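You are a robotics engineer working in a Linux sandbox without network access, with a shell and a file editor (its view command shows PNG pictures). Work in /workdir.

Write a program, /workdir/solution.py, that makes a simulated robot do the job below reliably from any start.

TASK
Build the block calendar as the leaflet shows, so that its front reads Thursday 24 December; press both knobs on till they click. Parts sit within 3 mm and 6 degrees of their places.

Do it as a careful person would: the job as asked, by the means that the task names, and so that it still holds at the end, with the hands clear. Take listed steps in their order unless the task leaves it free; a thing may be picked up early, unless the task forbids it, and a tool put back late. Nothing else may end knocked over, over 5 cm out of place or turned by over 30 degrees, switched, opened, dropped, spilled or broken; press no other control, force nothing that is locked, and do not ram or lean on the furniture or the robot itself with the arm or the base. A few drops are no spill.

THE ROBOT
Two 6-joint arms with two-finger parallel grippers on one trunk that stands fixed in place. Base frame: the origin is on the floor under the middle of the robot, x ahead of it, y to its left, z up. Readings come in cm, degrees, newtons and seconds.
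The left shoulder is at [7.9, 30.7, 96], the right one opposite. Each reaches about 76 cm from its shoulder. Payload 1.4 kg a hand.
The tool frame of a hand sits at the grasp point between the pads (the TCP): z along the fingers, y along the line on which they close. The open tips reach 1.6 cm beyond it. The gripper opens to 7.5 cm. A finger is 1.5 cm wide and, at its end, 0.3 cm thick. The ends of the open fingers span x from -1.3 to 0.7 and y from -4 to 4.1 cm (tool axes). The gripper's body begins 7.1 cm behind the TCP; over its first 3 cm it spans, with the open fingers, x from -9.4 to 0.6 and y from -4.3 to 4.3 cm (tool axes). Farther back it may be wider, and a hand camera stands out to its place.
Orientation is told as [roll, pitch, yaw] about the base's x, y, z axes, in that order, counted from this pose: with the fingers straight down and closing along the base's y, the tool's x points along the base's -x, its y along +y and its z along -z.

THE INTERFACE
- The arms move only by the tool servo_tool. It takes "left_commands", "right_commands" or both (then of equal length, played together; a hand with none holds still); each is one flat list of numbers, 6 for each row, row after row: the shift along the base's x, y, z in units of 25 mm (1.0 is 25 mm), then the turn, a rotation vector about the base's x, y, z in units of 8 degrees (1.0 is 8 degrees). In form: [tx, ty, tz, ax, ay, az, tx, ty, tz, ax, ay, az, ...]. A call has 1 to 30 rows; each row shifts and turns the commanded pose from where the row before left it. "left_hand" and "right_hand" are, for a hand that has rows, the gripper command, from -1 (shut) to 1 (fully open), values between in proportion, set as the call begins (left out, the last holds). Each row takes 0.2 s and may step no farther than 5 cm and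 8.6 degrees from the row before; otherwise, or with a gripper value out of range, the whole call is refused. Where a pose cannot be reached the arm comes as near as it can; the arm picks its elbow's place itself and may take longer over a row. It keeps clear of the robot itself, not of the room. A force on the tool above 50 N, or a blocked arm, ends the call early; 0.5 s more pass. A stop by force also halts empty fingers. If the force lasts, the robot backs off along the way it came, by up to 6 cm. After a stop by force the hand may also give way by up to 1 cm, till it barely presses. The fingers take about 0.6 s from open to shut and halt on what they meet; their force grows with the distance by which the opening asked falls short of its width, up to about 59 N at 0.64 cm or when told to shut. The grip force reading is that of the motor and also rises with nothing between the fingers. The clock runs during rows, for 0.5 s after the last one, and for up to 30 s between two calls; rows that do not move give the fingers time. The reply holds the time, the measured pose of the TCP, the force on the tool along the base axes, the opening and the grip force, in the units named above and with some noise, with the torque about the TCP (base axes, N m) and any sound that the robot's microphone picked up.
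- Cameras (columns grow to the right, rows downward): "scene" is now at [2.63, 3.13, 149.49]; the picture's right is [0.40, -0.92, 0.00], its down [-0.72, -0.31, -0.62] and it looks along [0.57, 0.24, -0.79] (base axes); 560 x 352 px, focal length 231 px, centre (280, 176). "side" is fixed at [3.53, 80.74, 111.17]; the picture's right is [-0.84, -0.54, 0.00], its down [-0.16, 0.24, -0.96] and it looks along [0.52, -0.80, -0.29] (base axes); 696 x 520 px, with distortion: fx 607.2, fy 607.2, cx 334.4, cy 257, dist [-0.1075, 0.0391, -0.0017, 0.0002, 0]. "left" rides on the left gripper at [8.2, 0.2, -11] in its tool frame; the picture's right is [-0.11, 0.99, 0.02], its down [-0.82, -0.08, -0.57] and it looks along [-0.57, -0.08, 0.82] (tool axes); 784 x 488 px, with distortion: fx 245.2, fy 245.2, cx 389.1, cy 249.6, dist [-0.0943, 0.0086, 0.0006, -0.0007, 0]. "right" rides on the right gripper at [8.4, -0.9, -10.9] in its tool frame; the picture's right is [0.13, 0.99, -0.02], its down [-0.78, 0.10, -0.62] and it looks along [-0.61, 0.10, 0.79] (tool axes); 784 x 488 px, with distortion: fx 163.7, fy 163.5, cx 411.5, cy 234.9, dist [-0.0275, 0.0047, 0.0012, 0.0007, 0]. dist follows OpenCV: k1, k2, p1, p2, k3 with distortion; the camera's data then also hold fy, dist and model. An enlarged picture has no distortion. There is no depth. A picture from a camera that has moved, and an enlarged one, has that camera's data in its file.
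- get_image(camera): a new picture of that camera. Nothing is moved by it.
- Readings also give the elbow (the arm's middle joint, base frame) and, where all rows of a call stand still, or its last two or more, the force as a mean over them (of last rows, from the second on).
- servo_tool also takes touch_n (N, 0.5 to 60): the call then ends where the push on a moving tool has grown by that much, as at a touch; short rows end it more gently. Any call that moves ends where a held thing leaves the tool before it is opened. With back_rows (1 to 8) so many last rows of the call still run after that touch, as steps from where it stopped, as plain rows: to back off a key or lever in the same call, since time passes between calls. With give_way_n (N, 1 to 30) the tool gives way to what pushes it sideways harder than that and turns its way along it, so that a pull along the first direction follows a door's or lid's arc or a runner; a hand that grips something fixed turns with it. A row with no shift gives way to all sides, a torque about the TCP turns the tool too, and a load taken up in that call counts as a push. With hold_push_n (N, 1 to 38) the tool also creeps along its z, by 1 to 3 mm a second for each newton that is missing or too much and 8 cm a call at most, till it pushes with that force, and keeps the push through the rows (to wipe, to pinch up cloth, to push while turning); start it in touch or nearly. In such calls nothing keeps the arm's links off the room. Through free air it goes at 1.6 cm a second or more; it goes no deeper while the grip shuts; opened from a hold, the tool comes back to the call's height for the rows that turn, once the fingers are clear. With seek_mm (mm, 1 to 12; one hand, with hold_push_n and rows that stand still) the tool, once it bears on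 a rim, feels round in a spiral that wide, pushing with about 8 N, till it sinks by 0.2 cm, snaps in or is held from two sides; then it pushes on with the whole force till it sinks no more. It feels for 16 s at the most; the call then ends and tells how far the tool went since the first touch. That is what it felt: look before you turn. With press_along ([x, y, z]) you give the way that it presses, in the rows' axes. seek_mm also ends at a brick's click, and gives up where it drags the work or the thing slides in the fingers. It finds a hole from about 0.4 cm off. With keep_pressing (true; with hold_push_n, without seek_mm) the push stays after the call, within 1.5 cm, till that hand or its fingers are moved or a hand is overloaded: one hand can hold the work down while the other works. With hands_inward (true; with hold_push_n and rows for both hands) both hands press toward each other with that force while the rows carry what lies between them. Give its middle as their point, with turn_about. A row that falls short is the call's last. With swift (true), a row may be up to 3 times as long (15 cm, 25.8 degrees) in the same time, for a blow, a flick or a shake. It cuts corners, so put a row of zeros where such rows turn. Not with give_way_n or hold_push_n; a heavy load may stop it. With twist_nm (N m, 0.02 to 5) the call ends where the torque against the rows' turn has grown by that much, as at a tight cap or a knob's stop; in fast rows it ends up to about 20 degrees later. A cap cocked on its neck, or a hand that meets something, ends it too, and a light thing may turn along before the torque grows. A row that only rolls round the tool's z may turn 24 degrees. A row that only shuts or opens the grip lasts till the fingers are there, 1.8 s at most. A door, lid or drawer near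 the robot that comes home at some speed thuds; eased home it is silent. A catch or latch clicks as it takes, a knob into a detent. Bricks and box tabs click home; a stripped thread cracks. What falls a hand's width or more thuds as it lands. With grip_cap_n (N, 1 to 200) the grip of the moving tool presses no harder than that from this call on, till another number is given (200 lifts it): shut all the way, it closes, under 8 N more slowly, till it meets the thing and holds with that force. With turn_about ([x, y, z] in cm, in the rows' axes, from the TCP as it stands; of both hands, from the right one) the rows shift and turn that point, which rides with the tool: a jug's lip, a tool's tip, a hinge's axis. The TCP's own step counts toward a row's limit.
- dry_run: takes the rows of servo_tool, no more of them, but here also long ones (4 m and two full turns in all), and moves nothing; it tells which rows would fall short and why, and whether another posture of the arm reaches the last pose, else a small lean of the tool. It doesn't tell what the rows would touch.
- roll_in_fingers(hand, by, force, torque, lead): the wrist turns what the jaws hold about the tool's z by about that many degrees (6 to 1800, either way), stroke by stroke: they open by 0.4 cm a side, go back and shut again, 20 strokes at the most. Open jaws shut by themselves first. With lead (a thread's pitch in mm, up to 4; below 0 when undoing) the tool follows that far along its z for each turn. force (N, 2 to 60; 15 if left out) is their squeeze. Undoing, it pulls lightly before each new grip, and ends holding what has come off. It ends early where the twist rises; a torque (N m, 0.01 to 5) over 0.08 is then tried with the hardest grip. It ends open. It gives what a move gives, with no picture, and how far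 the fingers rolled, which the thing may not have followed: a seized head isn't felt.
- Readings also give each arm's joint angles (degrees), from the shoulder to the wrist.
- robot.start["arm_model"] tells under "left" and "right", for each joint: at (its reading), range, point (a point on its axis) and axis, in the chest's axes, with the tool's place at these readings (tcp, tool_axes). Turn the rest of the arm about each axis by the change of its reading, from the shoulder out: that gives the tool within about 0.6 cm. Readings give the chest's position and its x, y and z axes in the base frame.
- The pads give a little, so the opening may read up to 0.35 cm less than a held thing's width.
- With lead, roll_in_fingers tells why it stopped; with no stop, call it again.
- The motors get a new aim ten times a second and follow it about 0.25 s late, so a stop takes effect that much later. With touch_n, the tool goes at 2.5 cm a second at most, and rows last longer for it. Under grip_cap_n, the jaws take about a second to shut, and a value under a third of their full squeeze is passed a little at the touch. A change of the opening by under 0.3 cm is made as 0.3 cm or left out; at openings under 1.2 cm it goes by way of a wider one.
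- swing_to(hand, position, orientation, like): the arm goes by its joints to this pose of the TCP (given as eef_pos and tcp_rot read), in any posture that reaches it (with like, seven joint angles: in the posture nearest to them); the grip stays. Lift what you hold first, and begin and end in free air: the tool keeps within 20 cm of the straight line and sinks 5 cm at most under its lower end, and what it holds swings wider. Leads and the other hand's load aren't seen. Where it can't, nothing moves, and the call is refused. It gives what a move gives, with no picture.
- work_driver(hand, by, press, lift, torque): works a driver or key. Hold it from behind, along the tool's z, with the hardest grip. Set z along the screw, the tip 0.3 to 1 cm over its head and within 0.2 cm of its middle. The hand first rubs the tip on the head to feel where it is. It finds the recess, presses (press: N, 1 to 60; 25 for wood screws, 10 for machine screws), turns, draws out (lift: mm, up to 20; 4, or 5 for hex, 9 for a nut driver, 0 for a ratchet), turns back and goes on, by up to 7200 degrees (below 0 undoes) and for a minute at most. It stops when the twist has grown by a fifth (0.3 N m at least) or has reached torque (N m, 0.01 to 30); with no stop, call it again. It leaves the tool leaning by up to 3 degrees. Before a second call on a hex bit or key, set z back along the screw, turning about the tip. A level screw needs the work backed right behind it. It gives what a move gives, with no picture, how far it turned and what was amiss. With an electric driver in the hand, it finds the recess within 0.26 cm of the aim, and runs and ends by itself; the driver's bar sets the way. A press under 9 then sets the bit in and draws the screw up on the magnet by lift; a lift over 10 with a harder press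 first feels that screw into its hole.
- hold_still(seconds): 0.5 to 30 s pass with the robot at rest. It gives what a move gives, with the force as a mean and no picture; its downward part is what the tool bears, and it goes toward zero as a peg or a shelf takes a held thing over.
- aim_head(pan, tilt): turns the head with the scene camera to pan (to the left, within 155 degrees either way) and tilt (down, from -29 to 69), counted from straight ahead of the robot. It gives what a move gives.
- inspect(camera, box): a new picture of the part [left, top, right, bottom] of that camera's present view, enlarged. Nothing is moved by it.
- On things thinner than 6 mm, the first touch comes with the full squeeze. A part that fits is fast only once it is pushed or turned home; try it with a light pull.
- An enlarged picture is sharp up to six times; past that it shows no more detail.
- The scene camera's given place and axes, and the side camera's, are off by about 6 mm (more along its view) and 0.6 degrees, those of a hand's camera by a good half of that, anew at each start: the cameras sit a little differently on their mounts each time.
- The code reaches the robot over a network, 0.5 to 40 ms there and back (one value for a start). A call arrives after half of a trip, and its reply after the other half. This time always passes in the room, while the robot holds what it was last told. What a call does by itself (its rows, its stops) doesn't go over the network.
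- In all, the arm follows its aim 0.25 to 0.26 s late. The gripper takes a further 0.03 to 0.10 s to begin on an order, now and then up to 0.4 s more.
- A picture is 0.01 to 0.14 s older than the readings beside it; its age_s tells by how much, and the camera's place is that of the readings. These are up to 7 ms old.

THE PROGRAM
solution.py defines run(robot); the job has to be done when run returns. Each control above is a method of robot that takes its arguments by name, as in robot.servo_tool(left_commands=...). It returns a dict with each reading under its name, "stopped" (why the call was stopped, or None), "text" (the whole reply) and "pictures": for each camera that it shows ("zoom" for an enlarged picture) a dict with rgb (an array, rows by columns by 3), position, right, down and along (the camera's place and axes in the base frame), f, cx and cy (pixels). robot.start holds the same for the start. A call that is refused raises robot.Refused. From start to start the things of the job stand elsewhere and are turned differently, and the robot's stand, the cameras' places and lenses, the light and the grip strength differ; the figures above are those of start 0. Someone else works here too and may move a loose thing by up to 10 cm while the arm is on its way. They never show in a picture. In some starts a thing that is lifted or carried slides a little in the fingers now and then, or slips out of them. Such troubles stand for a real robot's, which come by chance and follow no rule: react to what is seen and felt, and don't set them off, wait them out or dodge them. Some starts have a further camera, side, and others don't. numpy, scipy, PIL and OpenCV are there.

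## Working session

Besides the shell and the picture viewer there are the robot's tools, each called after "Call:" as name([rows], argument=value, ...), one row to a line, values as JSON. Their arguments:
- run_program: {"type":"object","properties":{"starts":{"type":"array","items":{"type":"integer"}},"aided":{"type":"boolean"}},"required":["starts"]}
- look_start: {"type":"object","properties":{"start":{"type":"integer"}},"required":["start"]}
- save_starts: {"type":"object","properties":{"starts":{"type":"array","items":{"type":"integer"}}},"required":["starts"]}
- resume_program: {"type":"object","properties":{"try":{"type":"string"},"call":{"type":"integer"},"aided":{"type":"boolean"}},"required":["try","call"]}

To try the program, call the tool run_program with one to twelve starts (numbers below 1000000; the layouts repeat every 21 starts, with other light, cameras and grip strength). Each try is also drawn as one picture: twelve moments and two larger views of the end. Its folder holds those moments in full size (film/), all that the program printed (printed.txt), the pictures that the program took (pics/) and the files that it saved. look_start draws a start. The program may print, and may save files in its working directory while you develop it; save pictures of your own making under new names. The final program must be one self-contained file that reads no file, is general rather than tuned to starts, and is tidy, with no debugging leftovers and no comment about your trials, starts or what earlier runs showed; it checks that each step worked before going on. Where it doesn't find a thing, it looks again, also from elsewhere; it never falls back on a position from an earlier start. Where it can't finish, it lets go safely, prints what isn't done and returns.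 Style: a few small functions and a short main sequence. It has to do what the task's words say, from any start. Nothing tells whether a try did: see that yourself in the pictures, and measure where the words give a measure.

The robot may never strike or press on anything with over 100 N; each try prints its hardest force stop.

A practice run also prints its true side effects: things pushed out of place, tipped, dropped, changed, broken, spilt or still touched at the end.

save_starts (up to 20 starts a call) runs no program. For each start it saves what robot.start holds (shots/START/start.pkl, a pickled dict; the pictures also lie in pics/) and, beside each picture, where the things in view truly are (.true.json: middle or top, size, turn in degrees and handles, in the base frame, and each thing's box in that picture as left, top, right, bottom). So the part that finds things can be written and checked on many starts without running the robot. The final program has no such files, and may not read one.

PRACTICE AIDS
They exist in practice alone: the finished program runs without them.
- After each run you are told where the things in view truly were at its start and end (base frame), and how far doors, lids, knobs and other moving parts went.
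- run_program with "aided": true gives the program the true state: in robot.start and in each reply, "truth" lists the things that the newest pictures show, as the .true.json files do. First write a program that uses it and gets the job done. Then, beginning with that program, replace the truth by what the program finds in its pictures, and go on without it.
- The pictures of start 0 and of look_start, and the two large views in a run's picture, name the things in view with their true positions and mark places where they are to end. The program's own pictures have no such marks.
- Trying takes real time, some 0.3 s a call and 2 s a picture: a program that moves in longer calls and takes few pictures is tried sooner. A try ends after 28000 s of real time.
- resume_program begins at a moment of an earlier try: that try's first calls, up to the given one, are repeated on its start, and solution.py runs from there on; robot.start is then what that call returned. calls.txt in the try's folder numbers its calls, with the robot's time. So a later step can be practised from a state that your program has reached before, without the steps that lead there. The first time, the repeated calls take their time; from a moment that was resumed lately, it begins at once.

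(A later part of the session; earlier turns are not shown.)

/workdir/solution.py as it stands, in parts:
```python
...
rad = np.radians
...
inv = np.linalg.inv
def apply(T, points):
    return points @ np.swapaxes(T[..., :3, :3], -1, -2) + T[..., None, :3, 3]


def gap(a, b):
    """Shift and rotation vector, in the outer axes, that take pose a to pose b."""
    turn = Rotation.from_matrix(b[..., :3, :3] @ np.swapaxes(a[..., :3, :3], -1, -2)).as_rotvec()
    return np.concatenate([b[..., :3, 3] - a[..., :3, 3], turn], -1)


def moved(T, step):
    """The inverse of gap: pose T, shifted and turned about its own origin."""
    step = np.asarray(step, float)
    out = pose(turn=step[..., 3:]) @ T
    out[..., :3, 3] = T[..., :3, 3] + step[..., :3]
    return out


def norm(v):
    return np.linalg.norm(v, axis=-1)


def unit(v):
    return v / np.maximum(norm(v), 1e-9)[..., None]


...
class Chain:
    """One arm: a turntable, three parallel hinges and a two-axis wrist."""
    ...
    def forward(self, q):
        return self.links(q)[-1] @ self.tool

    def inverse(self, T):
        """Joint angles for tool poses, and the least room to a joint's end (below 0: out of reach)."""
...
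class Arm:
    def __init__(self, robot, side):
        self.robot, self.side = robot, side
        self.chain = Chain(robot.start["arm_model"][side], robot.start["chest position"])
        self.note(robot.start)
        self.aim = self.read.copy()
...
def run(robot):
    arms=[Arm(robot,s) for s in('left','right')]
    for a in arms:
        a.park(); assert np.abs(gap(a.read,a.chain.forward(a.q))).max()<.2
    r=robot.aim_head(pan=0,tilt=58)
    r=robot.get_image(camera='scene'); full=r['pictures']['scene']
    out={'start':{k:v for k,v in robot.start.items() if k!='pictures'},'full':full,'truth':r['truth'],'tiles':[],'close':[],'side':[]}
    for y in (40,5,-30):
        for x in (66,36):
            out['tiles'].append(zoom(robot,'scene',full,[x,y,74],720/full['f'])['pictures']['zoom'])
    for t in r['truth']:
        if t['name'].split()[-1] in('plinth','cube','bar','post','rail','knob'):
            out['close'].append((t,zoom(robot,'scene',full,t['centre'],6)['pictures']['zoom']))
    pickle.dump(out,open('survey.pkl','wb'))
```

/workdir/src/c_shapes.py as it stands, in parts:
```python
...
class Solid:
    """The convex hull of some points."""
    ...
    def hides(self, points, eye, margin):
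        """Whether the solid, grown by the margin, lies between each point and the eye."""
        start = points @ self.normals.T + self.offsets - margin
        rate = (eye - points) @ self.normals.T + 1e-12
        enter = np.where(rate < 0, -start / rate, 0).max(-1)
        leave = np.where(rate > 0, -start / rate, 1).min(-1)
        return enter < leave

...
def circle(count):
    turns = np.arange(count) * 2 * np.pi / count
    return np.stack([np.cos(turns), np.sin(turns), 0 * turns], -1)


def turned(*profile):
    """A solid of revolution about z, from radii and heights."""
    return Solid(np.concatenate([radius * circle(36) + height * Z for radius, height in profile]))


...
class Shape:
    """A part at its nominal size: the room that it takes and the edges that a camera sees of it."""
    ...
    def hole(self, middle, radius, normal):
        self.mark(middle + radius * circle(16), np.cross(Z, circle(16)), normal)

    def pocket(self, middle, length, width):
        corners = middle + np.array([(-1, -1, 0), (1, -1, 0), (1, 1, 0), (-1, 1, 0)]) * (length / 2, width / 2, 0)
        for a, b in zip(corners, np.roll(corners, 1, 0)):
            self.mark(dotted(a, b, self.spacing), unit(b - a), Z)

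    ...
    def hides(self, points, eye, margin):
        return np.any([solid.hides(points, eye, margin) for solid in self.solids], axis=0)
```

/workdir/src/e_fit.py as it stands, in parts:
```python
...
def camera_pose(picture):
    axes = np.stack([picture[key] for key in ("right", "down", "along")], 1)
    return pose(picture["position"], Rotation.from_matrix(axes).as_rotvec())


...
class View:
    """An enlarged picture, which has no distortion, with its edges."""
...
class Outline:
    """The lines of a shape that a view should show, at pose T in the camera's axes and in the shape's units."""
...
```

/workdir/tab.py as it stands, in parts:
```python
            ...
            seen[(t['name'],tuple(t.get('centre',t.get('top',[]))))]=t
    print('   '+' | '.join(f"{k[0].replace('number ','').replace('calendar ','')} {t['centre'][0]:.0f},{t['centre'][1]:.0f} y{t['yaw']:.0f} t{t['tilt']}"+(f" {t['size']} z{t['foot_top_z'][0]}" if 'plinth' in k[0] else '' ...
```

View /workdir/tmp/a.png

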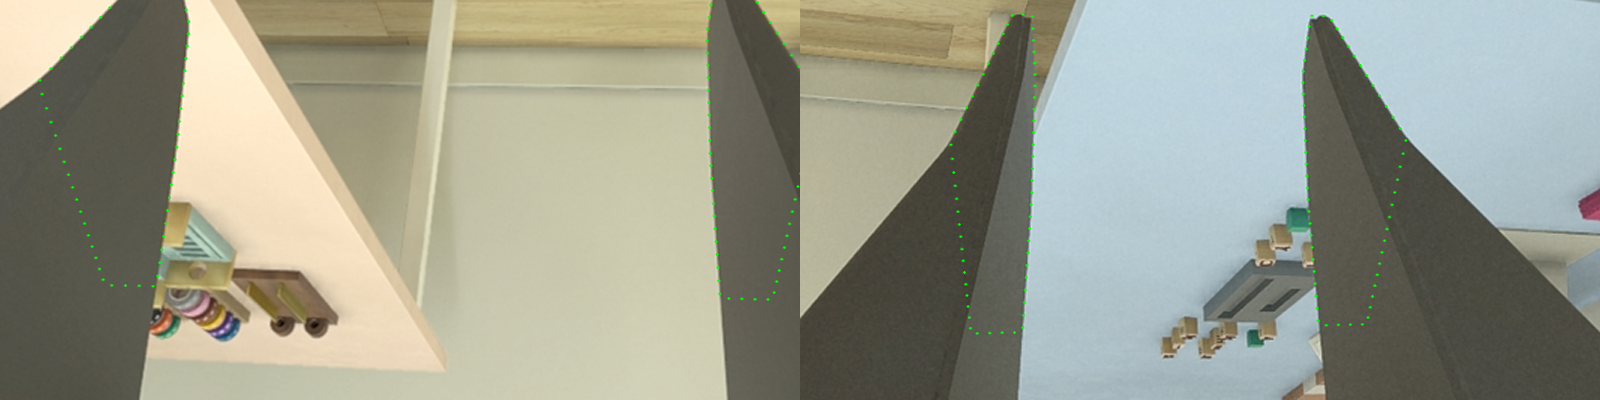

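```bash
cd /workdir; cat > src/d_parts.py <<'E'
# ---------------------------------------------------------------- the kit, at its nominal size
# A part's axes are those of the finished calendar: x to the reader's right, y to the back, z up.

POST_X, ROW_Y = 5.43, 1.41
UPRIGHT, FACE_DOWN, UPSIDE_DOWN, FACE_UP = ROLLS = pose(turn=np.outer(range(4), X) * np.pi / 2)
ON_END = pose(turn=np.outer((-1, 1), Y) * np.pi / 2)


def spins(count):
    return pose(turn=np.outer(range(count), Z) * 2 * np.pi / count)


def plinth_shape():
    shape = Shape([box(14.04, (-1.24, 4.06), 2.58), box(14.04, (-4.06, -1.24), (-1.29, -0.52))])
    shape.pocket((-POST_X, ROW_Y, 1.29), 1.28, 3.26)
    shape.pocket((POST_X, ROW_Y, 1.29), 1.28, 3.26)
    shape.pocket((0, ROW_Y, 1.29), 8.93, 4.68)
    shape.pocket((0, -2.73, -0.52), 8.82, 2.22)
    return shape


def post_shape():
    pin = turned((0.4, 1.2), (0.4, 3.82), (0.24, 3.98))
    return Shape([box(1.4, 4.2, (-2.55, 1.76)), box(1, 3, (-3.96, -2.55))], 0.11, [pin])


def rail_shape():
    ridges = [box(8.4, (y - 0.155, y + 0.155), (0.465, 0.725)) for y in (-1.28, 1.28)]
    shape = Shape([box(13.64, 4.2, (-0.725, 0.465)), *ridges])
    for x in (-POST_X, POST_X):
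        shape.hole((x, 0, 0.465), 0.48, Z)
        shape.hole((x, 0, -0.725), 0.48, -Z)
    return shape


def knob_shape():
    shape = Shape(rounded=[turned((0.71, -1.04), (0.85, -0.58), (0.82, 0.45), (0.49, 0.88), (0.01, 1.06))])
    shape.hole((0, 0, -1.04), 0.45, -Z)
    return shape


def lettered(size, bevel, ink, faces):
    return Shape([box(*size)], bevel)


@dataclasses.dataclass
class Kind:
    name: str
    shape: Shape
    grips: list                 # the line on which the fingers close, the point between them, the width there
    depth: float                # how far beyond the TCP that point is held
    rests: np.ndarray           # how it may be put on the table
    homes: tuple = ()           # its places on the plinth
    entry: float = 0.0          # how far above its place it meets the parts that guide it
    symmetry: int = 1           # how many turns about z look the same
    leans: tuple = ()           # turns out of a rest (axis times degrees) from which it drops back into it
    home_lean: float = 0.0      # a forward lean at its place that keeps the rear finger off the cubes


def kit():
    """The kinds of parts in the leaflet's order."""
    middle = np.zeros(3)
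    cube = dict(grips=[(axis, middle, 4.2) for axis in (Y, X, Z)], depth=2.1, rests=np.concatenate([ROLLS, ON_END]),
                leans=[20 * axis for axis in (X, Y)])
    bar = dict(grips=[(axis, middle, 2.0) for axis in (Y, Z)], depth=1.4, rests=ROLLS, leans=[33 * X], entry=0.3)
    return [
        Kind("plinth", plinth_shape(), [(Y, (0, ROW_Y, 0.6), 5.3)], 1.0, ROLLS[:1]),
        Kind("post", post_shape(), [(Y, 0.6 * Z, 4.2), (X, 0.6 * Z, 1.4)], 1.0, ROLLS[:1],
             homes=[(-POST_X, ROW_Y, 3.84), (POST_X, ROW_Y, 3.84)], entry=1.4, symmetry=2),
        Kind("red cube", lettered((4.2, 4.2, 4.2), 0.11, 1, ""), homes=[(-2.17, ROW_Y, 3.1)], entry=0.3, **cube),
        Kind("green cube", lettered((4.2, 4.2, 4.2), 0.11, 1, ""), homes=[(2.17, ROW_Y, 3.1)], entry=4.2, **cube),
        Kind("weekday bar", lettered((8.44, 2, 2), 0.1, -1, ""), homes=[(0, -2.72, 0.2)], home_lean=12, **bar),
        Kind("rail", rail_shape(), [(Y, -0.13 * Z, 4.2)], 1.25, ROLLS,
             homes=[(0, ROW_Y, 6.32)], entry=2.2, symmetry=2),
        Kind("knob", knob_shape(), [(Y, middle, 1.67)], 1.2, ROLLS[:1],
             homes=[(-POST_X, ROW_Y, 7.83), (POST_X, ROW_Y, 7.83)], entry=1.0, symmetry=24, leans=[8 * Y, 15 * Y]),
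        Kind("month bar", lettered((8.44, 2, 2), 0.1, 1, ""), homes=[(0, ROW_Y, 7.79)], **bar),
    ]


# ---------------------------------------------------------------- the hand, in tool axes

# Sections of a finger from its tip back: z, the x of its slanted edge, its thickness.
FINGER = [(1.6, -0.46, 0.29), (0.26, -1.62, 0.52), (-1.2, -2.9, 0.79), (-3, -4.8, 1.5), (-4.3, -6.6, 2.0),
          (-5.4, -9.4, 2.45), (-6.7, -9.4, 2.45)]


def finger(sections, side, opening, count=2):
    return [(x, side * (opening / 2 + y), z)
            for z, back, thick in sections for x in np.linspace(back, 0.65, count) for y in (0, thick)]


def hand_solids(opening):
    """The two fingertips, then the rest of the hand."""
    fingers = [Solid(finger(sections, side, opening)) for sections in (FINGER[:3], FINGER[2:]) for side in (-1, 1)]
    return fingers + [box((-9.4, 0.7), max(8.6, opening + 5), (-8.8, -6)), box((-7.5, -1.4), 6, (-30, -8.8))]


def hand_balls(opening):
    """Middles and radii of balls that cover the hand and its camera."""
    balls = [(*point, 0) for side in (-1, 1) for point in finger(FINGER, side, opening, 3)]
    balls += [(x, y, -7.4, 1.3) for x in (-7.6, -4, -0.5) for y in (-3, 0, 3)]
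    balls += [(-4.4, 0, -11, 4), (-4.4, 0, -16.6, 6.5), (1.5, 0, -12, 0.8), (5, 0, -12, 0.8), (8.4, 0, -11.6, 2)]
    return np.array(balls)[:, :3], np.array(balls)[:, 3]


E
cat > src/f_state.py <<'E'
# ---------------------------------------------------------------- what is known of the robot and the parts

class Trouble(Exception):
    """A step has not worked; the caller looks afresh and tries again."""


def scatter(shift, turn):
    """Standard deviations of a pose, from cm and degrees."""
    return np.append(np.broadcast_to(shift, 3), rad(np.broadcast_to(turn, 3)))


class Belief:
    """A Kalman filter over all that is uncertain: the arms' errors, the cameras, the table and the parts."""

    def __init__(self):
        self.x, self.spread = np.zeros(0), np.zeros((0, 0))

    def add(self, deviations, values=0.0):
        slot = slice(len(self.x), len(self.x) + len(deviations))
        self.x = np.append(self.x, np.broadcast_to(values, len(deviations)))
        self.spread = np.pad(self.spread, (0, len(deviations)))
        self.loosen(slot, deviations)
        return slot

    def loosen(self, slot, deviations):
        self.spread[slot, slot] += np.diag(np.square(deviations))

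    def rewrite(self, slot, rates, values):
        """Gives the slot new values that depend on the old state by these rates."""
        change = np.eye(len(self.x))
        change[slot], self.x[slot] = rates, values
        self.spread = change @ self.spread @ change.T

    def linear(self, place):
        """The pose that a function of the state gives, and its rates of change."""
        poses = place(self.x + 1e-5 * np.eye(len(self.x) + 1, len(self.x), -1))
        return poses[0], gap(poses[0], poses[1:]).T / 1e-5

    def weigh(self, rates, information, pull):
        """What a measured pose would change: the state, its spread, and how surprising that is."""
        shared = self.spread @ rates.T
        gain = inv(np.eye(6) + information @ rates @ shared)
        step = shared @ gain @ pull
        return step, shared @ gain @ information @ shared.T, gain @ pull @ rates @ step

    def learn(self, rates, information, pull):
        step, shrink, _ = self.weigh(rates, information, pull)
        self.x, self.spread = self.x + step, self.spread - (shrink + shrink.T) / 2


class Part:
    """One part. It rides on a hand, on the plinth or on nothing; T is None while its place is unknown."""

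    def __init__(self, belief, kind):
        self.belief, self.kind, self.shape = belief, kind, kind.shape
        self.slot = belief.add(np.zeros(6))
        self.T = self.carrier = self.home = None

    def place(self, x):
        T = moved(self.T, x[..., self.slot])
        return T if self.carrier is None else self.carrier.place(x) @ T

    @property
    def pose(self):
        return self.place(self.belief.x)

    def put(self, carrier, place, deviations):
        """From now on it rides on the carrier, at about this place (a function of the state)."""
        T, rates = self.belief.linear(place if carrier is None else lambda x: inv(carrier.place(x)) @ place(x))
        self.T, self.carrier = T, carrier
        self.belief.rewrite(self.slot, rates, 0)
        self.belief.loosen(self.slot, deviations)

    def upset(self):
        """How far it may have moved unnoticed."""
        if isinstance(self.carrier, Arm):
            return scatter((0.35, 0.05, 0.35), (1.5, 7, 1.5))
        return scatter(0.15, 3) if self.carrier else scatter((0.3, 0.3, 0), (0, 0, 4))


class Head:
    """The scene camera."""

    name = "scene"

    def __init__(self, belief, picture):
        self.lens, self.T = picture, camera_pose(picture)
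        self.slot = belief.add(scatter(0.6, 0.6))

    def camera(self, x):
        return moved(self.T, x[..., self.slot])


E
cat > src/g_arm.py <<'E'
# ---------------------------------------------------------------- an arm

PARKED = rad([-80, -30, 110, 75, 90, 0])
PLAY = rad([0.15, 0.12, 0.15, 0.35, 0.35, 0.3])


class Arm:
    """Moves one arm, and knows its hand's true pose from the readings and the believed errors."""

    def __init__(self, robot, belief, name):
        self.robot, self.belief, self.name = robot, belief, name
        self.chain = Chain(robot.start["arm_model"][name], robot.start["chest position"])
        self.zeros = belief.add(rad([0.6, 0.7, 1.2, 2, 1.5, 2.5]))
        self.play = belief.add(PLAY)
        self.sag = belief.add(rad([1, 0.5, 0.4, 0.4]))
        self.stand = belief.add(scatter((0.9, 0.6, 0.3), (0.4, 1, 0.3)))
        self.bracket = belief.add(scatter(0.45, 0.35))
        self.q, self.held, self.sounds = self.chain.rest, None, []
        self.note(robot.start)
        self.lens = robot.start["pictures"][name]
        self.mount = inv(self.read) @ camera_pose(self.lens)
        self.aim = self.read

    def note(self, reply):
        """Takes in the readings. The joints' play is forgotten as they travel."""
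        turn = Rotation.from_euler("xyz", reply[f"{self.name}_tcp_rot"], degrees=True).as_rotvec()
        self.read = pose(reply[f"{self.name}_eef_pos"], turn) @ pose(turn=np.pi * Y)
        self.opening = reply[f"{self.name}_grip_width"]
        self.force = np.array(reply.get(f"{self.name}_mean force", reply[f"{self.name}_ft_force"]))
        before, self.q = self.q, self.chain.inverse(self.read)[0]
        kept = np.exp(-norm(self.q - before) / rad(40))
        self.belief.rewrite(self.play, kept * np.eye(len(self.belief.x))[self.play], kept * self.belief.x[self.play])
        self.belief.loosen(self.play, PLAY * np.sqrt(1 - kept ** 2))

    def place(self, x, q=None):
        q = self.q if q is None else q
        links = self.chain.links(q)
        overhang = np.cross(Z, (links[-1] @ self.chain.tool)[:3, 2])
        load = np.array([overhang @ links[j][:3, :3] @ self.chain.axes[j] for j in (3, 4)])
        q = q + x[..., self.zeros] + x[..., self.play]
        q[..., 3:5] += x[..., self.sag][..., :2] * load + x[..., self.sag][..., 2:] * np.tanh(6 * load)
        foot = pose(self.chain.points[0])
        return moved(foot, x[..., self.stand]) @ inv(foot) @ self.chain.forward(q)

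    @property
    def pose(self):
        return self.place(self.belief.x)

    def camera(self, x):
        return self.place(x) @ moved(self.mount, x[..., self.bracket])

    def joints(self, T):
        """The joint readings at which the hand truly has this pose."""
        aim = T
        for _ in range(4):
            q, room = self.chain.inverse(aim)
            aim = moved(aim, gap(self.place(self.belief.x, q), T))
        if room < 0:
            raise Trouble(f"the {self.name} arm does not reach")
        return q

    def send(self, aims, **options):
        aims = np.array(aims)
        rows = gap(np.concatenate([[self.aim], aims[:-1]]), aims) / np.repeat([2.5, rad(8)], 3)
        for first in range(0, len(rows), 30):
            options[f"{self.name}_commands"] = rows[first:first + 30].ravel().tolist()
            reply = self.robot.servo_tool(**options)
            self.note(reply)
            self.sounds += [word for word in ("click", "thud") if word in reply["text"]]
            if reply["stopped"]:
                self.aim = self.read
                raise Trouble(f"the {self.name} arm stopped: {reply['stopped']}")
        self.aim = aims[-1]

    def grip(self, opening):
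        self.send([self.aim] * 2, **{f"{self.name}_hand": float(np.clip(opening / 3.75 - 1, -1, 1))})

    def sweep(self, postures):
        """Goes through the postures by even turns of the joints."""
        self.aim, aims = self.read, []
        for a, b in zip([self.q, *postures], postures):
            poses = self.chain.forward(np.linspace(a, b, 21))
            steps = gap(poses[:-1], poses[1:])
            count = int(20 * max(norm(steps[:, :3]).max() / 3.5, norm(steps[:, 3:]).max() / rad(8))) + 1
            aims += list(self.chain.forward(np.linspace(a, b, count + 1)[1:]))
        self.send(aims)

    def shift(self, step, pace=1.0):
        """Moves the commanded pose straight by this step."""
        count = int(max(norm(step[:3]) / pace, norm(step[3:]) / rad(6))) + 1
        self.send(moved(self.aim, np.outer(np.arange(1, count + 1) / count, step)))

    def glide(self, T, within=0.3, pace=1.0):
        """Goes straight to the pose, and makes up for friction till it is near enough or something is in the way."""
        self.joints(T)
        self.shift(gap(self.pose, T), pace)
        extra = np.zeros(6)
        for _ in range(6):
            miss = gap(self.pose, T)
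            extra += 0.8 * miss
            if (norm(miss[:3]) < within and norm(miss[3:]) < rad(1.5)) or norm(extra[:3]) > 1.2:
                break
            self.shift(0.8 * miss)
        return norm(gap(self.pose, T)[:3])

    def balls(self, q, opening):
        """Middles and radii of balls over the hand and the forearm, with more to spare away from the fingertips."""
        links, points = self.chain.links(q), self.chain.points
        middles, radii = hand_balls(opening)
        radii = radii + 0.06 * norm(middles - (0, 0, 1.6) - middles * Y)
        forearm = apply(links[2], np.linspace(points[2], points[3], 5))
        return (np.concatenate([apply(links[-1] @ self.chain.tool, middles), forearm], -2),
                np.append(radii, np.full(5, 6.5)))


E
cat > src/h_bench.py <<'E'
# ---------------------------------------------------------------- the bench: looking at things

CORNER, CELL, GRID = np.array([0.0, -72.0]), 0.4, (230, 360)     # the map of the table
MATCH = 0.55


class Bench:
    """The robot, the table and the parts."""

    def __init__(self, robot):
        self.robot, self.belief = robot, Belief()
        self.sizes = self.belief.add([1.5, 0.05], [robot.start["chest position"][2] - 22, 0.97])
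        self.arms = [Arm(robot, self.belief, name) for name in ("left", "right")]
        self.parts = [Part(self.belief, kind) for kind in kit() for _ in kind.homes or [None]]
        self.plinth = self.parts[0]
        robot.aim_head(pan=0, tilt=58)
        robot.hold_still(seconds=0.5)
        self.head = Head(self.belief, robot.get_image(camera="scene")["pictures"]["scene"])
        self.clutter = np.zeros(GRID)
        self.bare = np.zeros(GRID, bool)

    @property
    def table(self):
        return self.belief.x[self.sizes][0]

    @property
    def scale(self):
        return self.belief.x[self.sizes][1]

    def known(self):
        return [part for part in self.parts if part.T is not None]

    def sized(self, T):
        """The map from a shape's nominal cm to the room, for a part at this pose."""
        return T @ np.diag([self.scale] * 3 + [1])

    def corners(self, part, T=None):
        return apply(self.sized(part.pose if T is None else T), part.shape.corners)

    def grounded(self, part, T):
        """The pose raised or lowered till the part touches the table."""
        return pose((self.table - self.corners(part, T)[..., 2].min(-1))[..., None] * Z) @ T

    def rest(self, part, T):
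        """Notes that the part lies on the table the way that this pose is turned."""
        height = (self.grounded(part, T)[2, 3] - self.table) / self.scale
        now, rates = self.belief.linear(lambda x: pose(-(x[..., self.sizes] @ (1, height))[..., None] * Z) @ part.place(x))
        tilt = rad(4 if part.kind.symmetry > 2 else 0.1)
        information = np.diag([0, 0, 0.01 ** -2, tilt ** -2, tilt ** -2, 0])
        miss = np.append(-now[:3, 3], np.cross(now[:3, :3] @ T[2, :3], Z))
        self.belief.learn(rates, information, information @ miss)

    def snap(self, eye, points, finest=50):
        """An enlarged picture of these points, with at most so many pixels to the cm."""
        lens, points = eye.lens, apply(inv(eye.camera(self.belief.x)), points)
        size = np.array(lens["rgb"].shape[1::-1])
        matrix = np.array([[lens["f"], 0, lens["cx"]], [0, lens.get("fy", lens["f"]), lens["cy"]], [0, 0, 1]])
        rays = np.clip(points / np.maximum(points[:, 2:], 1), -1.5, 1.5)
        pixels = cv2.projectPoints(rays, np.zeros(3), np.zeros(3), matrix, np.array(lens.get("dist", [0] * 5), float))[0]
        low, high = pixels[:, 0].min(0), pixels[:, 0].max(0)
        zoom = min(*(size / (high - low + 1)), finest * np.median(points[:, 2]) / lens["f"])
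        half = size / np.clip(zoom, 1.2, 6) / 2
        middle = np.clip((low + high) / 2, half, size - half)
        reply = self.robot.inspect(camera=eye.name, box=np.append(middle - half, middle + half).tolist())
        return View(reply["pictures"]["zoom"])

    def screen(self, eye, part):
        """A test of which points, given in the camera's axes and nominal cm, other things hide."""
        camera = self.sized(eye.camera(self.belief.x))
        covers = [(self.sized(other.pose), other.shape.solids, 0.0) for other in self.known() if other is not part]
        covers += [(arm.pose, hand_solids(arm.opening), 0.08) for arm in self.arms]
        covers = [(inv(T) @ camera, solids, margin) for T, solids, margin in covers]
        return lambda points: np.any([solid.hides(apply(T, points), T[:3, 3], margin)
                                      for T, solids, margin in covers for solid in solids], axis=0)

    def sighting(self, eye, part):
        """The part's pose in the camera's axes and nominal cm, with its rates."""
        def place(x):
            T = inv(eye.camera(x)) @ part.place(x)
            T[..., :3, 3] /= x[..., self.sizes][..., 1:]
            return T
        return self.belief.linear(place)

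    def measure(self, eye, view, part):
        """Fits the part to the view and learns from that. Tells whether it was there, or None if it is out of sight."""
        prior, rates = self.sighting(eye, part)
        upset = rates[:, part.slot] * part.upset()
        spread = rates @ self.belief.spread @ rates.T + upset @ upset.T + np.diag(scatter(0.05, 0.3) ** 2)
        fit = fit_shape(view, part.shape, prior, spread, self.screen(eye, part))
        if fit is None or fit.share < 0.15:
            return None
        if fit.match < MATCH:
            return False
        evidence = weigh_fit(fit, prior, view, part.shape)
        if self.belief.weigh(rates, *evidence)[2] > 20:
            self.belief.loosen(part.slot, part.upset())
        if self.belief.weigh(rates, *evidence)[2] > 60:
            return False
        self.belief.learn(rates, *evidence)
        return True

    def look(self, eye, parts, border=1.5):
        """Takes one picture of the parts and measures them. Gives those that it found."""
        if eye in self.arms:
            self.belief.loosen(eye.play, 0.3 * PLAY)
        points = np.concatenate([self.corners(part) for part in parts])
        view = self.snap(eye, np.concatenate([points + border * way for way in (X, Y, Z, -X, -Y, -Z)]))
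        for part in parts:
            self.belief.loosen(part.slot, 0.04 * part.upset())
        return [part for part in sorted(parts, key=lambda part: -part.shape.size.max()) if self.measure(eye, view, part)]

    def look_at_fingers(self, arm):
        """Learns how the hand's camera sits from where it sees the fingertips."""
        solids = hand_solids(arm.opening)
        tips = Shape(rounded=solids[:2])
        view = self.snap(arm, apply(arm.pose, 1.4 * tips.corners))
        prior, rates = self.belief.linear(lambda x: inv(arm.camera(x)) @ arm.place(x))
        fit = fit_shape(view, tips, prior, np.diag(scatter(0.5, 0.35) ** 2), lambda p: apply(inv(prior), p)[:, 2] < -0.6)
        if fit is not None and fit.match > MATCH:
            self.belief.learn(rates, *weigh_fit(fit, prior, view, tips))
            return True
        return False

    def heights(self, without=()):
        """The map of how high things stand on the table."""
        heights = self.clutter.copy()
        for part in self.known():
            if part not in without and part.carrier not in self.arms:
                for solid in part.shape.solids:
                    corners = apply(self.sized(part.pose), solid.corners)
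                    heights = np.maximum(heights, footprint(corners) * (corners[:, 2].max() - self.table))
        chest = footprint(box((0, 13.5), 92, 0.1).corners)
        return np.maximum(heights, chest * (self.arms[0].chain.points[1, 2] - 6.5 - self.table))


def footprint(points):
    cells = cv2.convexHull(np.int32(((points[:, :2] - CORNER) / CELL - 0.5)[:, ::-1] * 16))
    return cv2.fillConvexPoly(np.zeros(GRID, np.uint8), cells, 1, shift=4)


def weigh_fit(fit, prior, view, shape):
    """A fit's information and pull on the prior pose, less for what blur and a rough model can feign."""
    blur = 0.4 * norm(fit.T[:3, 3]) / view.f + (0.02 if shape.size.max() < 3 else 0.004)
    depth = np.append(fit.T[:3, 3], (0, 0, 0)) * 2 * blur / shape.size.max()
    floor = np.diag(np.repeat([blur, 3 * blur / shape.size.max()], 3) ** 2) + np.outer(depth, depth)
    soften = inv(np.eye(6) + fit.information @ floor)
    return soften @ fit.information, soften @ (fit.information @ gap(prior, fit.T) + fit.pull)


class Space:
    """How far places above the table are from the things on it."""

    def __init__(self, bench, without=()):
        self.table, heights = bench.table, bench.heights(without)
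        flat = np.array([cv2.distanceTransform(np.uint8(heights <= level * CELL), cv2.DIST_L2, 5) for level in range(100)])
        flat = np.minimum(flat, 30) ** 2
        squares = flat.copy()
        for up in range(1, 30):
            np.minimum(squares[up:], flat[:-up] + up ** 2, out=squares[up:])
        self.field = (np.sqrt(squares) - 0.5) * CELL

    def distance(self, points):
        cells = ((points - np.append(CORNER, self.table)) / CELL).astype(np.int32)
        x, y, z = (np.clip(cells[..., k], 0, count - 1) for k, count in enumerate((*GRID, len(self.field))))
        return self.field[z, x, y]

    def clearance(self, arm, q, opening):
        middles, radii = arm.balls(q, opening)
        return (self.distance(middles) - radii).min(-1)


E
cat > src/j_plan.py <<'E'
# ---------------------------------------------------------------- planning grips and places

HOVER = 4.5         # how far above a grip or a place the hand stops to look
HANDLING = 4.0      # what one more pick and place costs in a plan

Move = collections.namedtuple("Move", "arm grip width release rest")


def grips_of(bench, kind):
    """Tool poses in the part's axes at which the hand can hold it, and the widths there."""
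    grips, widths = [], []
    for (axis, point, width), side in itertools.product(kind.grips, (-1, 1)):
        T = pose(np.multiply(point, bench.scale))
        ahead = X if axis[2] else -Z
        T[:3, :3] = np.stack([np.cross(side * axis, ahead), side * axis, ahead], 1)
        grips += list(T @ pose(turn=np.outer(rad(np.arange(0, 360, 7.5)), Y)) @ pose((-0.1, 0, -kind.depth)))
        widths += [width * bench.scale] * 48
    grips, widths = np.array(grips), np.array(widths)
    fits = apply(bench.sized(inv(grips)), kind.shape.corners)[..., 2].min(-1) > -5.3
    return grips[fits], widths[fits]


def wide(width):
    """How far the fingers open to take a thing of this width."""
    return np.minimum(width + 1.6, 7.5)


def strain(bench, space, tools, widths):
    """For each arm, how awkward it is to come down to these tool poses; infinite where it cannot."""
    costs = np.full((len(bench.arms), *tools.shape[:-2]), np.inf)
    widths = np.broadcast_to(widths, tools.shape[:-2])
    middles, radii = hand_balls(0)
    radii = radii + 0.06 * norm(middles * (1, 0, 1) - (0, 0, 1.6))
    for width in np.unique(widths):
        chosen = (widths == width) & (tools[..., 2, 2] < -0.3)
        low = (tools[chosen][:, 2, :3] @ hand_balls(width + 0.4)[0].T - radii).min(-1) + tools[chosen][:, 2, 3]
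        chosen[chosen] = low > bench.table + 0.03
        T = tools[chosen]
        for arm, cost in zip(bench.arms, costs):
            if len(T):
                q, room = arm.chain.inverse(T)
                room = np.minimum(room, arm.chain.inverse(pose(HOVER * Z) @ T)[1])
                clear = np.zeros(len(T))
                if (room > rad(6)).any():
                    clear[room > rad(6)] = space.clearance(arm, q[room > rad(6)], wide(width))
                awkward = 2 * (1 + T[:, 2, 2]) + 3 * np.exp(-np.maximum(room, 0) / rad(10)) + 3 * np.exp(-clear / 0.6)
                cost[chosen] = np.where(clear > 0.2, awkward + 0.2 * np.abs(q[:, 5]), np.inf)
    return costs


def grip_costs(bench, space, kind, poses, grips, widths):
    """The strain of each grip (arms, poses, grips), on the best of the part's like sides, and which that is."""
    costs = strain(bench, space, poses[:, None, None] @ spins(kind.symmetry)[:, None] @ grips, widths)
    return costs.min(2), costs.argmin(2)


def elbow_room(bench, space):
    """For each cell of the map, how far it is from things and from the end of the bare table."""
    return np.minimum(space.field[0], cv2.distanceTransform(np.uint8(bench.bare), cv2.DIST_L2, 5) * CELL)


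def free_spots(bench, room, radius, count, apart):
    """Places with this much bare table round them, the handiest first."""
    cells = np.argwhere(room > radius)
    points = CORNER + (cells + 0.5) * CELL
    reach = np.array([norm(points - arm.chain.points[0, :2]) for arm in bench.arms])
    merit = np.minimum(room[tuple(cells.T)], radius + 5) - 0.4 * np.abs(reach.min(0) - 38) - 0.25 * reach.max(0)
    merit[points[:, 0] < 24] = -np.inf
    spots = []
    while len(spots) < count and np.isfinite(merit).any():
        spots.append(np.append(points[merit.argmax()], 0))
        merit[norm(points - spots[-1][:2]) < apart] = -np.inf
    return np.array(spots).reshape(-1, 3)


def home_pose(bench, home):
    return bench.plinth.pose @ pose(np.multiply(home, bench.scale))


def seat_pose(bench, kind, home):
    """The pose in which the part is let go at its place."""
    edge = pose(-kind.shape.size * (0, 0.5, 0.5) * bench.scale)
    return home_pose(bench, home) @ edge @ pose(turn=rad(kind.home_lean) * X) @ inv(edge)


def built(bench):
    return [part for part in bench.known() if bench.plinth in (part, part.carrier)]


def plan_part(bench, part, home):
    """The first move of the easiest way home, by way of the table if need be. Its release is None if it gets there."""
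    kind, space = part.kind, Space(bench, [part])
    grips, widths = grips_of(bench, kind)
    taking, sides = grip_costs(bench, Space(bench, built(bench)) if part.carrier else space, kind, part.pose[None], grips, widths)
    seats = pose(np.outer((0, kind.entry), Z)) @ seat_pose(bench, kind, home)
    seating = grip_costs(bench, Space(bench, [part, *built(bench)]), kind, seats, grips, widths)[0].max(1)
    seating += np.where((np.abs(grips[:, 1, 1]) > 0.9) & (grips[:, 2, 2] < -0.9), 20 * (1 + grips[:, 2, 2]), np.inf)
    onward, releases = seating, [None]
    spots = free_spots(bench, elbow_room(bench, space), norm(kind.shape.size[:2]) / 2 + 1.5, 10, 7)
    if (taking[:, 0] + seating).min() > HANDLING + 2 and len(spots):
        leans = pose(turn=rad([0 * X, *kind.leans, *np.negative(kind.leans)]))
        turned_at = (pose(spots)[:, None] @ spins(12)).reshape(-1, 1, 1, 4, 4)
        releases = bench.grounded(part, turned_at @ leans @ kind.rests[:, None]).reshape(-1, len(leans), 4, 4)
        costs = strain(bench, space, releases[:, :, None] @ grips, widths)
        leaning = norm(gap(leans[0], leans))[:, None] * 3
        for _ in range(3):
            by_table = costs + leaning + HANDLING + (costs[:, :, 0] + onward[:, None]).min((0, 2))[:, None, None]
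            onward = np.minimum(seating, by_table.min((1, 2)))
    total = taking[:, 0] + onward
    if not np.isfinite(total.min()):
        return None
    a, g = np.unravel_index(total.argmin(), total.shape)
    side = spins(kind.symmetry)[sides[a, 0, g]]
    if seating[a, g] <= onward[a, g]:
        return Move(bench.arms[a], side @ grips[g], widths[g], None, None)
    spot, lean = np.unravel_index(by_table[a, :, :, g].argmin(), releases.shape[:2])
    return Move(bench.arms[a], side @ grips[g], widths[g], releases[spot, lean] @ inv(side), releases[spot, 0] @ inv(side))


def site_costs(bench, space, sites):
    """How hard it is to build on the plinth at these poses. It is best if both arms reach and it faces the robot."""
    ends = np.array([(x, ROW_Y, z) for x in (-POST_X, POST_X) for z in (3, 9)]) * bench.scale
    tools = sites[:, None, None] @ pose(ends)[:, None] @ spins(2) @ pose(turn=np.pi * Y)
    costs = strain(bench, space, tools, 4.2).min(3).max(2)
    return 3 * costs.min(0) + 3 * np.minimum(costs.max(0), 3.5) + (1 - sites[:, 0, 1])


def plan_plinth(bench):
    """The move that brings the plinth to the best site. Its arm is None if the plinth stands well as it is."""
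    part, space = bench.plinth, Space(bench, [bench.plinth])
    grips, widths = grips_of(bench, part.kind)
    taking = grip_costs(bench, space, part.kind, part.pose[None], grips, widths)[0]
    room = elbow_room(bench, space)
    sites = bench.grounded(part, (pose(free_spots(bench, room, 5.5, 60, 3))[:, None] @ spins(24)).reshape(-1, 4, 4))
    cells = ((apply(bench.sized(sites), part.shape.edges[:, 0])[..., :2] - CORNER) / CELL).astype(int)
    spare = room[tuple(np.moveaxis(np.clip(cells, 0, np.subtract(GRID, 1)), -1, 0))].min(1)
    sites, spare = sites[spare > 1.5], spare[spare > 1.5]
    building = site_costs(bench, Space(bench, bench.parts), np.concatenate([[part.pose], sites]))
    total = taking + grip_costs(bench, space, part.kind, sites, grips, widths)[0]
    total = 0.5 * total + (building[1:] + 6 * np.exp(-spare / 2))[:, None]
    if np.isfinite(building[0]) and building[0] < total.min(initial=np.inf) + 2:
        return Move(None, None, None, None, None)
    if not np.isfinite(total.min(initial=np.inf)):
        return None
    a, site, g = np.unravel_index(total.argmin(), total.shape)
    return Move(bench.arms[a], grips[g], widths[g], sites[site], sites[site])


def route(bench, arm, goal):
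    """Postures that take the arm and what it holds to the goal, clear of all things."""
    chain, chance, space = arm.chain, np.random.default_rng(0), Space(bench)
    ends = np.array([arm.q, goal])
    lifts = np.repeat([0, 3, 6, 10, 15, 22, 30], 20)
    vias = chain.inverse(pose(lifts[:, None, None] * Z) @ chain.forward(ends))[0]
    stray = np.tile(np.linspace(0, 1, 20), 7)[:, None, None] * chance.random((len(vias), 2, 1))
    vias += stray * ((PARKED - vias) * (0, 1, 1, 1, 1, 0) + chance.normal(size=vias.shape) * rad([15, 8, 8, 8, 8, 30]))
    vias = np.clip(vias, chain.limits[:, 0] + rad([5, 5, 30, 5, 5, 5]), chain.limits[:, 1] - rad(5))
    stops = np.concatenate([np.broadcast_to(arm.q, (len(vias), 1, 6)), vias, np.broadcast_to(goal, (len(vias), 1, 6))], 1)
    q = np.concatenate([np.linspace(stops[:, k], stops[:, k + 1], count, axis=1) for k, count in enumerate((12, 36, 12))], 1)
    middles, radii = arm.balls(q, arm.opening)
    tools = chain.forward(q)
    if arm.held:
        load = apply(inv(arm.pose), bench.corners(arm.held))
        load = chance.dirichlet(np.full(len(load), 0.6 / len(load)), 60) @ load
        middles, radii = np.concatenate([middles, apply(tools, load)], -2), np.append(radii, np.full(len(load), 0.3))
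    clear = (np.minimum(space.distance(middles), middles[..., 2] - bench.table) - radii).min(-1)
    wanted = np.minimum(2.5, np.minimum(*(clear[:, [k]] + 0.3 * norm(tools[..., :3, 3] - tools[:, [k], :3, 3]) for k in (0, -1))))
    lack = np.maximum(wanted - clear, 0).max(1)
    best = np.argmin(norm(np.diff(stops, axis=1)).sum(1) + 4 * lack)
    if lack[best] > 1.8:
        raise Trouble(f"the {arm.name} arm has no clear way")
    return stops[best, 1:]


E
cat > src/k_act.py <<'E'
# ---------------------------------------------------------------- handling

def travel(bench, arm, T):
    arm.sweep(route(bench, arm, arm.joints(T)))


def park(bench, arms):
    for arm in arms:
        if np.abs(arm.q - PARKED).max() > rad(5):
            arm.sweep(route(bench, arm, PARKED))


def above(T, height):
    return pose(height * Z) @ T


def holding_at(arm, T):
    """The tool pose that brings the held part to this pose."""
    return T @ inv(arm.held.pose) @ arm.pose


def take_bearings(bench, arm):
    """Learns where the hand is from the nearest large parts."""
    marks = [part for part in bench.known() if part.carrier is None and part.shape.size.max() > 3]
    camera = inv(arm.camera(bench.belief.x))
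    marks = [part for part in marks if unit((camera @ part.pose)[:3, 3])[2] > 0.7
             and not bench.screen(arm, part)((camera @ part.pose)[None, :3, 3] / bench.scale)[0]]
    if marks:
        bench.look(arm, sorted(marks, key=lambda part: norm((camera @ part.pose)[:3, 3]))[:3], 2.5)


def pick(bench, part, move):
    """Looks at the part from close by, takes it and lifts it."""
    arm = move.arm
    park(bench, [other for other in bench.arms if other is not arm])
    arm.grip(wide(move.width))
    travel(bench, arm, above(part.pose @ move.grip, HOVER))
    take_bearings(bench, arm)
    for height, within in ((2, 0.3), (0, 0.1)):
        if not bench.look(arm, [part], 2.5):
            part.T = None
            raise Trouble(f"the {part.kind.name} is not where it was")
        arm.glide(above(part.pose @ move.grip, height), within)
    if bench.look(arm, [part]):
        arm.glide(part.pose @ move.grip, 0.1)
    arm.grip(0)
    if abs(arm.opening + 0.15 - move.width) > 0.4:
        arm.grip(wide(move.width))
        raise Trouble(f"the fingers missed the {part.kind.name}")
    hold(arm, part, move.grip)
    arm.shift(np.append((HOVER + (part.kind.entry if part.home else 0)) * Z, (0, 0, 0)))
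    check_hold(bench, arm)


def hold(arm, part, grip):
    """Notes that the fingers have shut on the part, which centres it and squares it between them."""
    T = inv(arm.pose) @ part.pose @ grip
    square = moved(T, np.append(-T[1, 3] * Y, np.cross(T[:3, 1], Y))) @ inv(grip)
    part.put(arm, lambda x: arm.place(x) @ square, scatter((0.12, 0.04, 0.12), (1.5, 3, 1.5)))
    arm.held = part


def check_hold(bench, arm):
    if not bench.look(arm, [arm.held]):
        raise Trouble(f"the {arm.held.kind.name} does not sit in the hand as it did")


def let_go(bench, arm, carrier, expected, by):
    """Opens the fingers by so much and draws them away. The part should come to rest at the expected pose."""
    part = arm.held
    drop, held = inv(part.pose) @ expected, inv(arm.pose) @ part.pose
    lean = norm(gap(part.pose, expected)[3:])
    arm.grip(arm.opening + by)
    part.put(carrier, lambda x: arm.place(x) @ held @ drop, scatter(0.1 + lean, 2 + 15 * lean))
    arm.held = None
    if carrier is None:
        bench.rest(part, expected)
    arm.shift(np.append(-2 * arm.pose[:3, 2], (0, 0, 0)), 0.4)
    arm.shift(np.append((HOVER - 1) * Z, (0, 0, 0)))


def put_down(bench, arm, release, rest):
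    """Sets the held part on the table and sees that it lies there."""
    part = arm.held
    travel(bench, arm, holding_at(arm, above(release, HOVER)))
    take_bearings(bench, arm)
    check_hold(bench, arm)
    release, rest = bench.grounded(part, release), bench.grounded(part, rest)
    arm.glide(holding_at(arm, above(release, 1)), 0.2)
    arm.glide(holding_at(arm, release), 0.1, 0.3)
    let_go(bench, arm, None, rest, 0.5 if abs(arm.pose[2, 1]) > 0.5 else 1.4)
    if not bench.look(arm, [part], 2.5):
        part.T = None


def offset(bench, part, T):
    """How far the part's lower corners are from where they would be at this pose, sideways."""
    corners = part.shape.corners
    low = corners[:, 2] < corners[:, 2].min() + 0.1
    return norm((bench.corners(part) - bench.corners(part, T))[low, :2]).max()


def nearest_side(part, T, reference):
    """Of the poses that look the same as T, the one that is turned least from the reference."""
    sides = T @ spins(part.kind.symmetry if part.kind.symmetry < 3 else 720)
    return sides[norm(gap(reference, sides)[:, 3:]).argmin()]


def seat(bench, arm, home):
    """Brings the held part over its place, lines it up by sight and lowers it in."""
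    part, kind = arm.held, arm.held.kind
    sides = spins(kind.symmetry)
    tools = holding_at(arm, pose(np.outer((0, kind.entry), Z))[:, None] @ seat_pose(bench, kind, home) @ sides)
    side = sides[strain(bench, Space(bench, built(bench)), tools, arm.opening)[bench.arms.index(arm)].max(0).argmin()]

    def goal(height):
        return above(seat_pose(bench, kind, home) @ side, height)

    entry = kind.entry * bench.scale
    top = max(bench.corners(other)[:, 2].max() for other in built(bench))
    clear = max(top - bench.corners(part, goal(0))[:, 2].min(), entry) + 2.5
    travel(bench, arm, holding_at(arm, goal(clear)))
    for height in (entry + 1.2, entry + 0.25):
        for _ in range(8):
            seen = bench.look(arm, [part, *built(bench)], 1)
            if part not in seen or len(seen) < 2:
                raise Trouble(f"the {kind.name} and its place are not both in sight")
            miss = gap(part.pose, goal(height))
            if offset(bench, part, goal(height)) < (0.25 if height > entry + 1 else 0.07) and abs(miss[2]) < 0.2:
                break
            arm.glide(holding_at(arm, goal(height)), 0.15 if height > entry + 1 else 0.07, 0.6)
    lower(bench, arm, goal(0))
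    part.home = home
    let_go(bench, arm, bench.plinth, home_pose(bench, home) @ side, 0.5 if kind.home_lean else 0.9)
    bench.look(arm, built(bench), 1)


def lower(bench, arm, T):
    """Lowers the held part to this pose, or till it bears on something."""
    part, free, pushed = arm.held, arm.force[2], 0
    while pushed < 0.9:
        before = gap(part.pose, T)
        step = np.clip(0.5 * before, -0.08, 0.08)
        step[2] = -np.clip(-before[2] / 2, 0.25, 0.5)
        arm.shift(step, 0.25)
        pushed = max(pushed - step[2] - (gap(part.pose, T)[2] - before[2]), 0)
        print('   lower', gap(part.pose, T)[:3], arm.force, round(pushed, 2), arm.sounds)
    arm.shift(np.append(0.6 * Z, (0, 0, 0)))


def in_place(bench, part):
    if part.T is None or part.carrier is not bench.plinth:
        return False
    miss = gap(part.pose, nearest_side(part, home_pose(bench, part.home), part.pose))
    print('   in place?', part.kind.name, miss[:3] @ bench.plinth.pose[:3, :3], np.degrees(miss[3:]))
    return norm(miss[:3]) < 0.25 and norm(miss[3:]) < rad(5)


E
cat > exp/dev.py <<'E'
# ---- development hooks
import time, pickle, traceback
np.set_printoptions(precision=2, suppress=True, linewidth=200)
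DBG = dict(n=0, img=None, t0=time.time())
def _flush():
    if DBG['img'] is not None: cv2.imwrite(f"v{DBG['n']:04d}.jpg", DBG['img'], [cv2.IMWRITE_JPEG_QUALITY, 88]); DBG['img'] = None
_snap = Bench.snap
def snap(self, eye, *a, **k):
    _flush(); v = _snap(self, eye, *a, **k); DBG['n'] = self.robot.calls
    DBG['img'] = (255*(v.rgb[..., ::-1]/255)**.75).astype(np.uint8); return v
Bench.snap = snap
_fit = fit_shape
def fit_shape(view, shape, prior, spread, hidden):
    f = _fit(view, shape, prior, spread, hidden); DBG['fit'] = f, prior, hidden; return f
def _dots(view, shape, T, hidden, col):
    o = Outline(view, shape, T, hidden)
    for u in view.pixels(apply(T, o.points)): cv2.circle(DBG['img'], tuple(int(round(a*8)) for a in u), 5, col, -1, cv2.LINE_AA, 3)
_measure = Bench.measure
def measure(self, eye, view, part):
    prior, rates = self.sighting(eye, part); P = self.belief.spread.copy()
    r = _measure(self, eye, view, part); f, prior, hidden = DBG['fit']
    if f is not None:
        b = Belief(); b.spread = P; chi = b.weigh(rates, *weigh_fit(f, prior, view, part.shape))[2]; g = gap(prior, f.T)
        if DBG['img'] is not None:
            _dots(view, part.shape, f.T, hidden, (0, 255, 0) if r else (0, 0, 255))
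            if not r: _dots(view, part.shape, prior, hidden, (255, 0, 0))
        print(f"      v{DBG['n']} {eye.name[0]} {part.kind.name:11s} {r} m{f.match:.2f} sh{f.share:.2f} chi{chi:.0f}", g[:3], np.degrees(g[3:]).round(1))
    return r
Bench.measure = measure
class Counted:
    def __init__(self, robot): self.r = robot; self.calls = 0; self.start = robot.start; self.Refused = robot.Refused
    def __getattr__(self, name):
        def call(**k):
            self.calls += 1; r = getattr(self.r, name)(**k)
            if r.get('stopped') or 'sound' in r['text'] or 'click' in r['text']: print('  !!', self.calls, name, r.get('stopped'), [l for l in r['text'].split('\n') if not l.startswith(('left', 'right', 'chest', 'head', 'time'))])
            return r
        return call
def _wrap(name):
    f = globals().get(name)
    if f is None: return
    def g(bench, *a, **k):
        t = time.time(); tag = [x.kind.name if isinstance(x, Part) else x.name for x in a if isinstance(x, (Part, Arm, Kind))]
        if not name.startswith('plan'): print(f"> {name} {tag} call {bench.robot.calls} t={t-DBG['t0']:.0f}")
        r = f(bench, *a, **k)
        if name.startswith('plan'):
            part = a[0] if a else bench.plinth
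            if r is None or r.arm is None: print(f"> {name} {tag} -> {r and 'stay'}")
            else: print(f"> {name} {tag} {time.time()-t:.1f}s at", part.pose[:3, 3], 'up', part.pose[2, :3], r.arm.name, 'q', np.degrees(r.arm.chain.inverse(part.pose @ r.grip)[0]).round(), 'tilt', np.degrees(np.arccos(-(part.pose @ r.grip)[2, 2])).round(),
                        *(('home',) if r.release is None else ('to', r.release[:2, 3], 'up', r.release[2, :3], 'yaw', np.degrees(np.arctan2(r.rest[1, 0], r.rest[0, 0])).round(), 'tilt', np.degrees(np.arccos(-(r.release @ r.grip)[2, 2])).round())))
        return r
    globals()[name] = g
for _n in 'plan_part plan_plinth pick put_down seat survey find nudge press recover'.split(): _wrap(_n)
_run = run
def run(robot):
    import sys
    out = sys.stdout; sys.stdout = open('log.txt', 'w', buffering=1)
    try: _run(Counted(robot))
    except Exception: traceback.print_exc(file=sys.stdout); print('CRASH')
    _flush(); print(f"real time {time.time()-DBG['t0']:.0f}"); sys.stdout = out
    print(''.join(l for l in open('log.txt') if not l.startswith(('>', '   ')))[-600:])
E
cat > exp/aided.py <<'E'
NAMES={'plinth':'calendar plinth','post':'side post','red cube':'red number cube','green cube':'green number cube','weekday bar':'weekday bar','rail':'top rail','knob':'red knob','month bar':'month bar'}
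def truth_find(bench, parts):
    truth=bench.robot.get_image(camera='scene')['truth']
    for part in parts:
        for t in truth:
            if t['name']==NAMES[part.kind.name] and not any(norm(o.pose[:3,3]-t['centre'])<2.5 for o in bench.known() if o.kind is part.kind):
                T=pose(t['centre'],rad(t['yaw'])*Z); opts=[T]
                if t['tilt']>45: opts=[T@s@ON_END[1] for s in spins(4)] if 'knob' in t['name'] else [T@FACE_UP]
                best=None; cam=inv(bench.head.camera(bench.belief.x)); view=bench.snap(bench.head,T[:3,3]+box(16,16,8).corners)
                for T in opts:
                    C=cam@T; C[:3,3]/=bench.scale
                    f=fit_shape(view,part.shape,C,np.diag(scatter(.8,2)**2),lambda p:np.zeros(len(p),bool))
                    if best is None or f.match>best[0]: best=f.match,T
                T=best[1]; part.put(None,lambda x:moved(T,0*x[...,:6]),scatter((1,1,1),(1,1,3))); bench.rest(part,T)
                if not bench.measure(bench.head,view,part): part.T=None
                break
    bench.bare[50:]=True
    for t in truth:
        if t['name'] not in NAMES.values():
            sz=t['size'] if t['name']!='post holder' else [11,5.5,5]
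            bench.clutter=np.maximum(bench.clutter,footprint(apply(pose(t['centre'],rad(t['yaw'])*Z),box(*sz).corners))*(t['foot_top_z'][1]-t['foot_top_z'][0]))
def run(robot):
    bench=Bench(robot)
    for arm in bench.arms:
        print(bench.look_at_fingers(arm), bench.belief.x[arm.bracket])
        arm.sweep([np.append(arm.q[0],PARKED[1:]),PARKED])
    truth_find(bench,bench.parts); print('table',bench.table,bench.scale)
    move=plan_plinth(bench)
    if move and move.arm:
        pick(bench,bench.plinth,move); put_down(bench,move.arm,move.release,move.rest)
    for part in bench.parts[1:]:
        home=[h for h in part.kind.homes if h not in [p.home for p in bench.parts]][0]
        for _ in range(4):
            if part.T is None: park(bench,bench.arms); truth_find(bench,[part])
            move=plan_part(bench,part,home)
            if move is None: break
            pick(bench,part,move)
            if move.release is None:
                seat(bench,move.arm,home); in_place(bench,part); break
            put_down(bench,move.arm,move.release,move.rest)
        print('   table',bench.table,bench.scale)
    park(bench,bench.arms); bench.look(bench.head,built(bench))
E
cat > build.py <<'E'
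import sys,glob
files=sorted(glob.glob('src/*.py'))+['exp/'+a+'.py' for a in sys.argv[1:]]
open('solution.py','w').write('\n\n\n'.join(open(f).read().strip('\n') for f in files)+'\n')
compile(open('solution.py').read(),'solution.py','exec')
E
python3 build.py aided dev; python3 -c "
exec(open('solution.py').read()); k=kit(); print([(a.name,a.shape.size) for a in k])
d=pickle.load(open('runs/006_start21/survey.pkl','rb')); c=d['full']; g=c['rgb'][:,300].mean(1); v=np.argmax((g<80)&(np.arange(352)>240)); r=c['along']+c['down']*(v-c['cy'])/c['f']; print(c['position']+r*(89.3-c['position'][2])/r[2])"
```

```text
Traceback (most recent call last):
  File "<string>", line 2, in <module>
    exec(open('solution.py').read()); k=kit(); print([(a.name,a.shape.size) for a in k])
    ~~~~^^^^^^^^^^^^^^^^^^^^^^^^^^^^
  File "<string>", line 287, in <module>
NameError: name 'dataclasses' is not defined. Did you forget to import 'dataclasses'?
```

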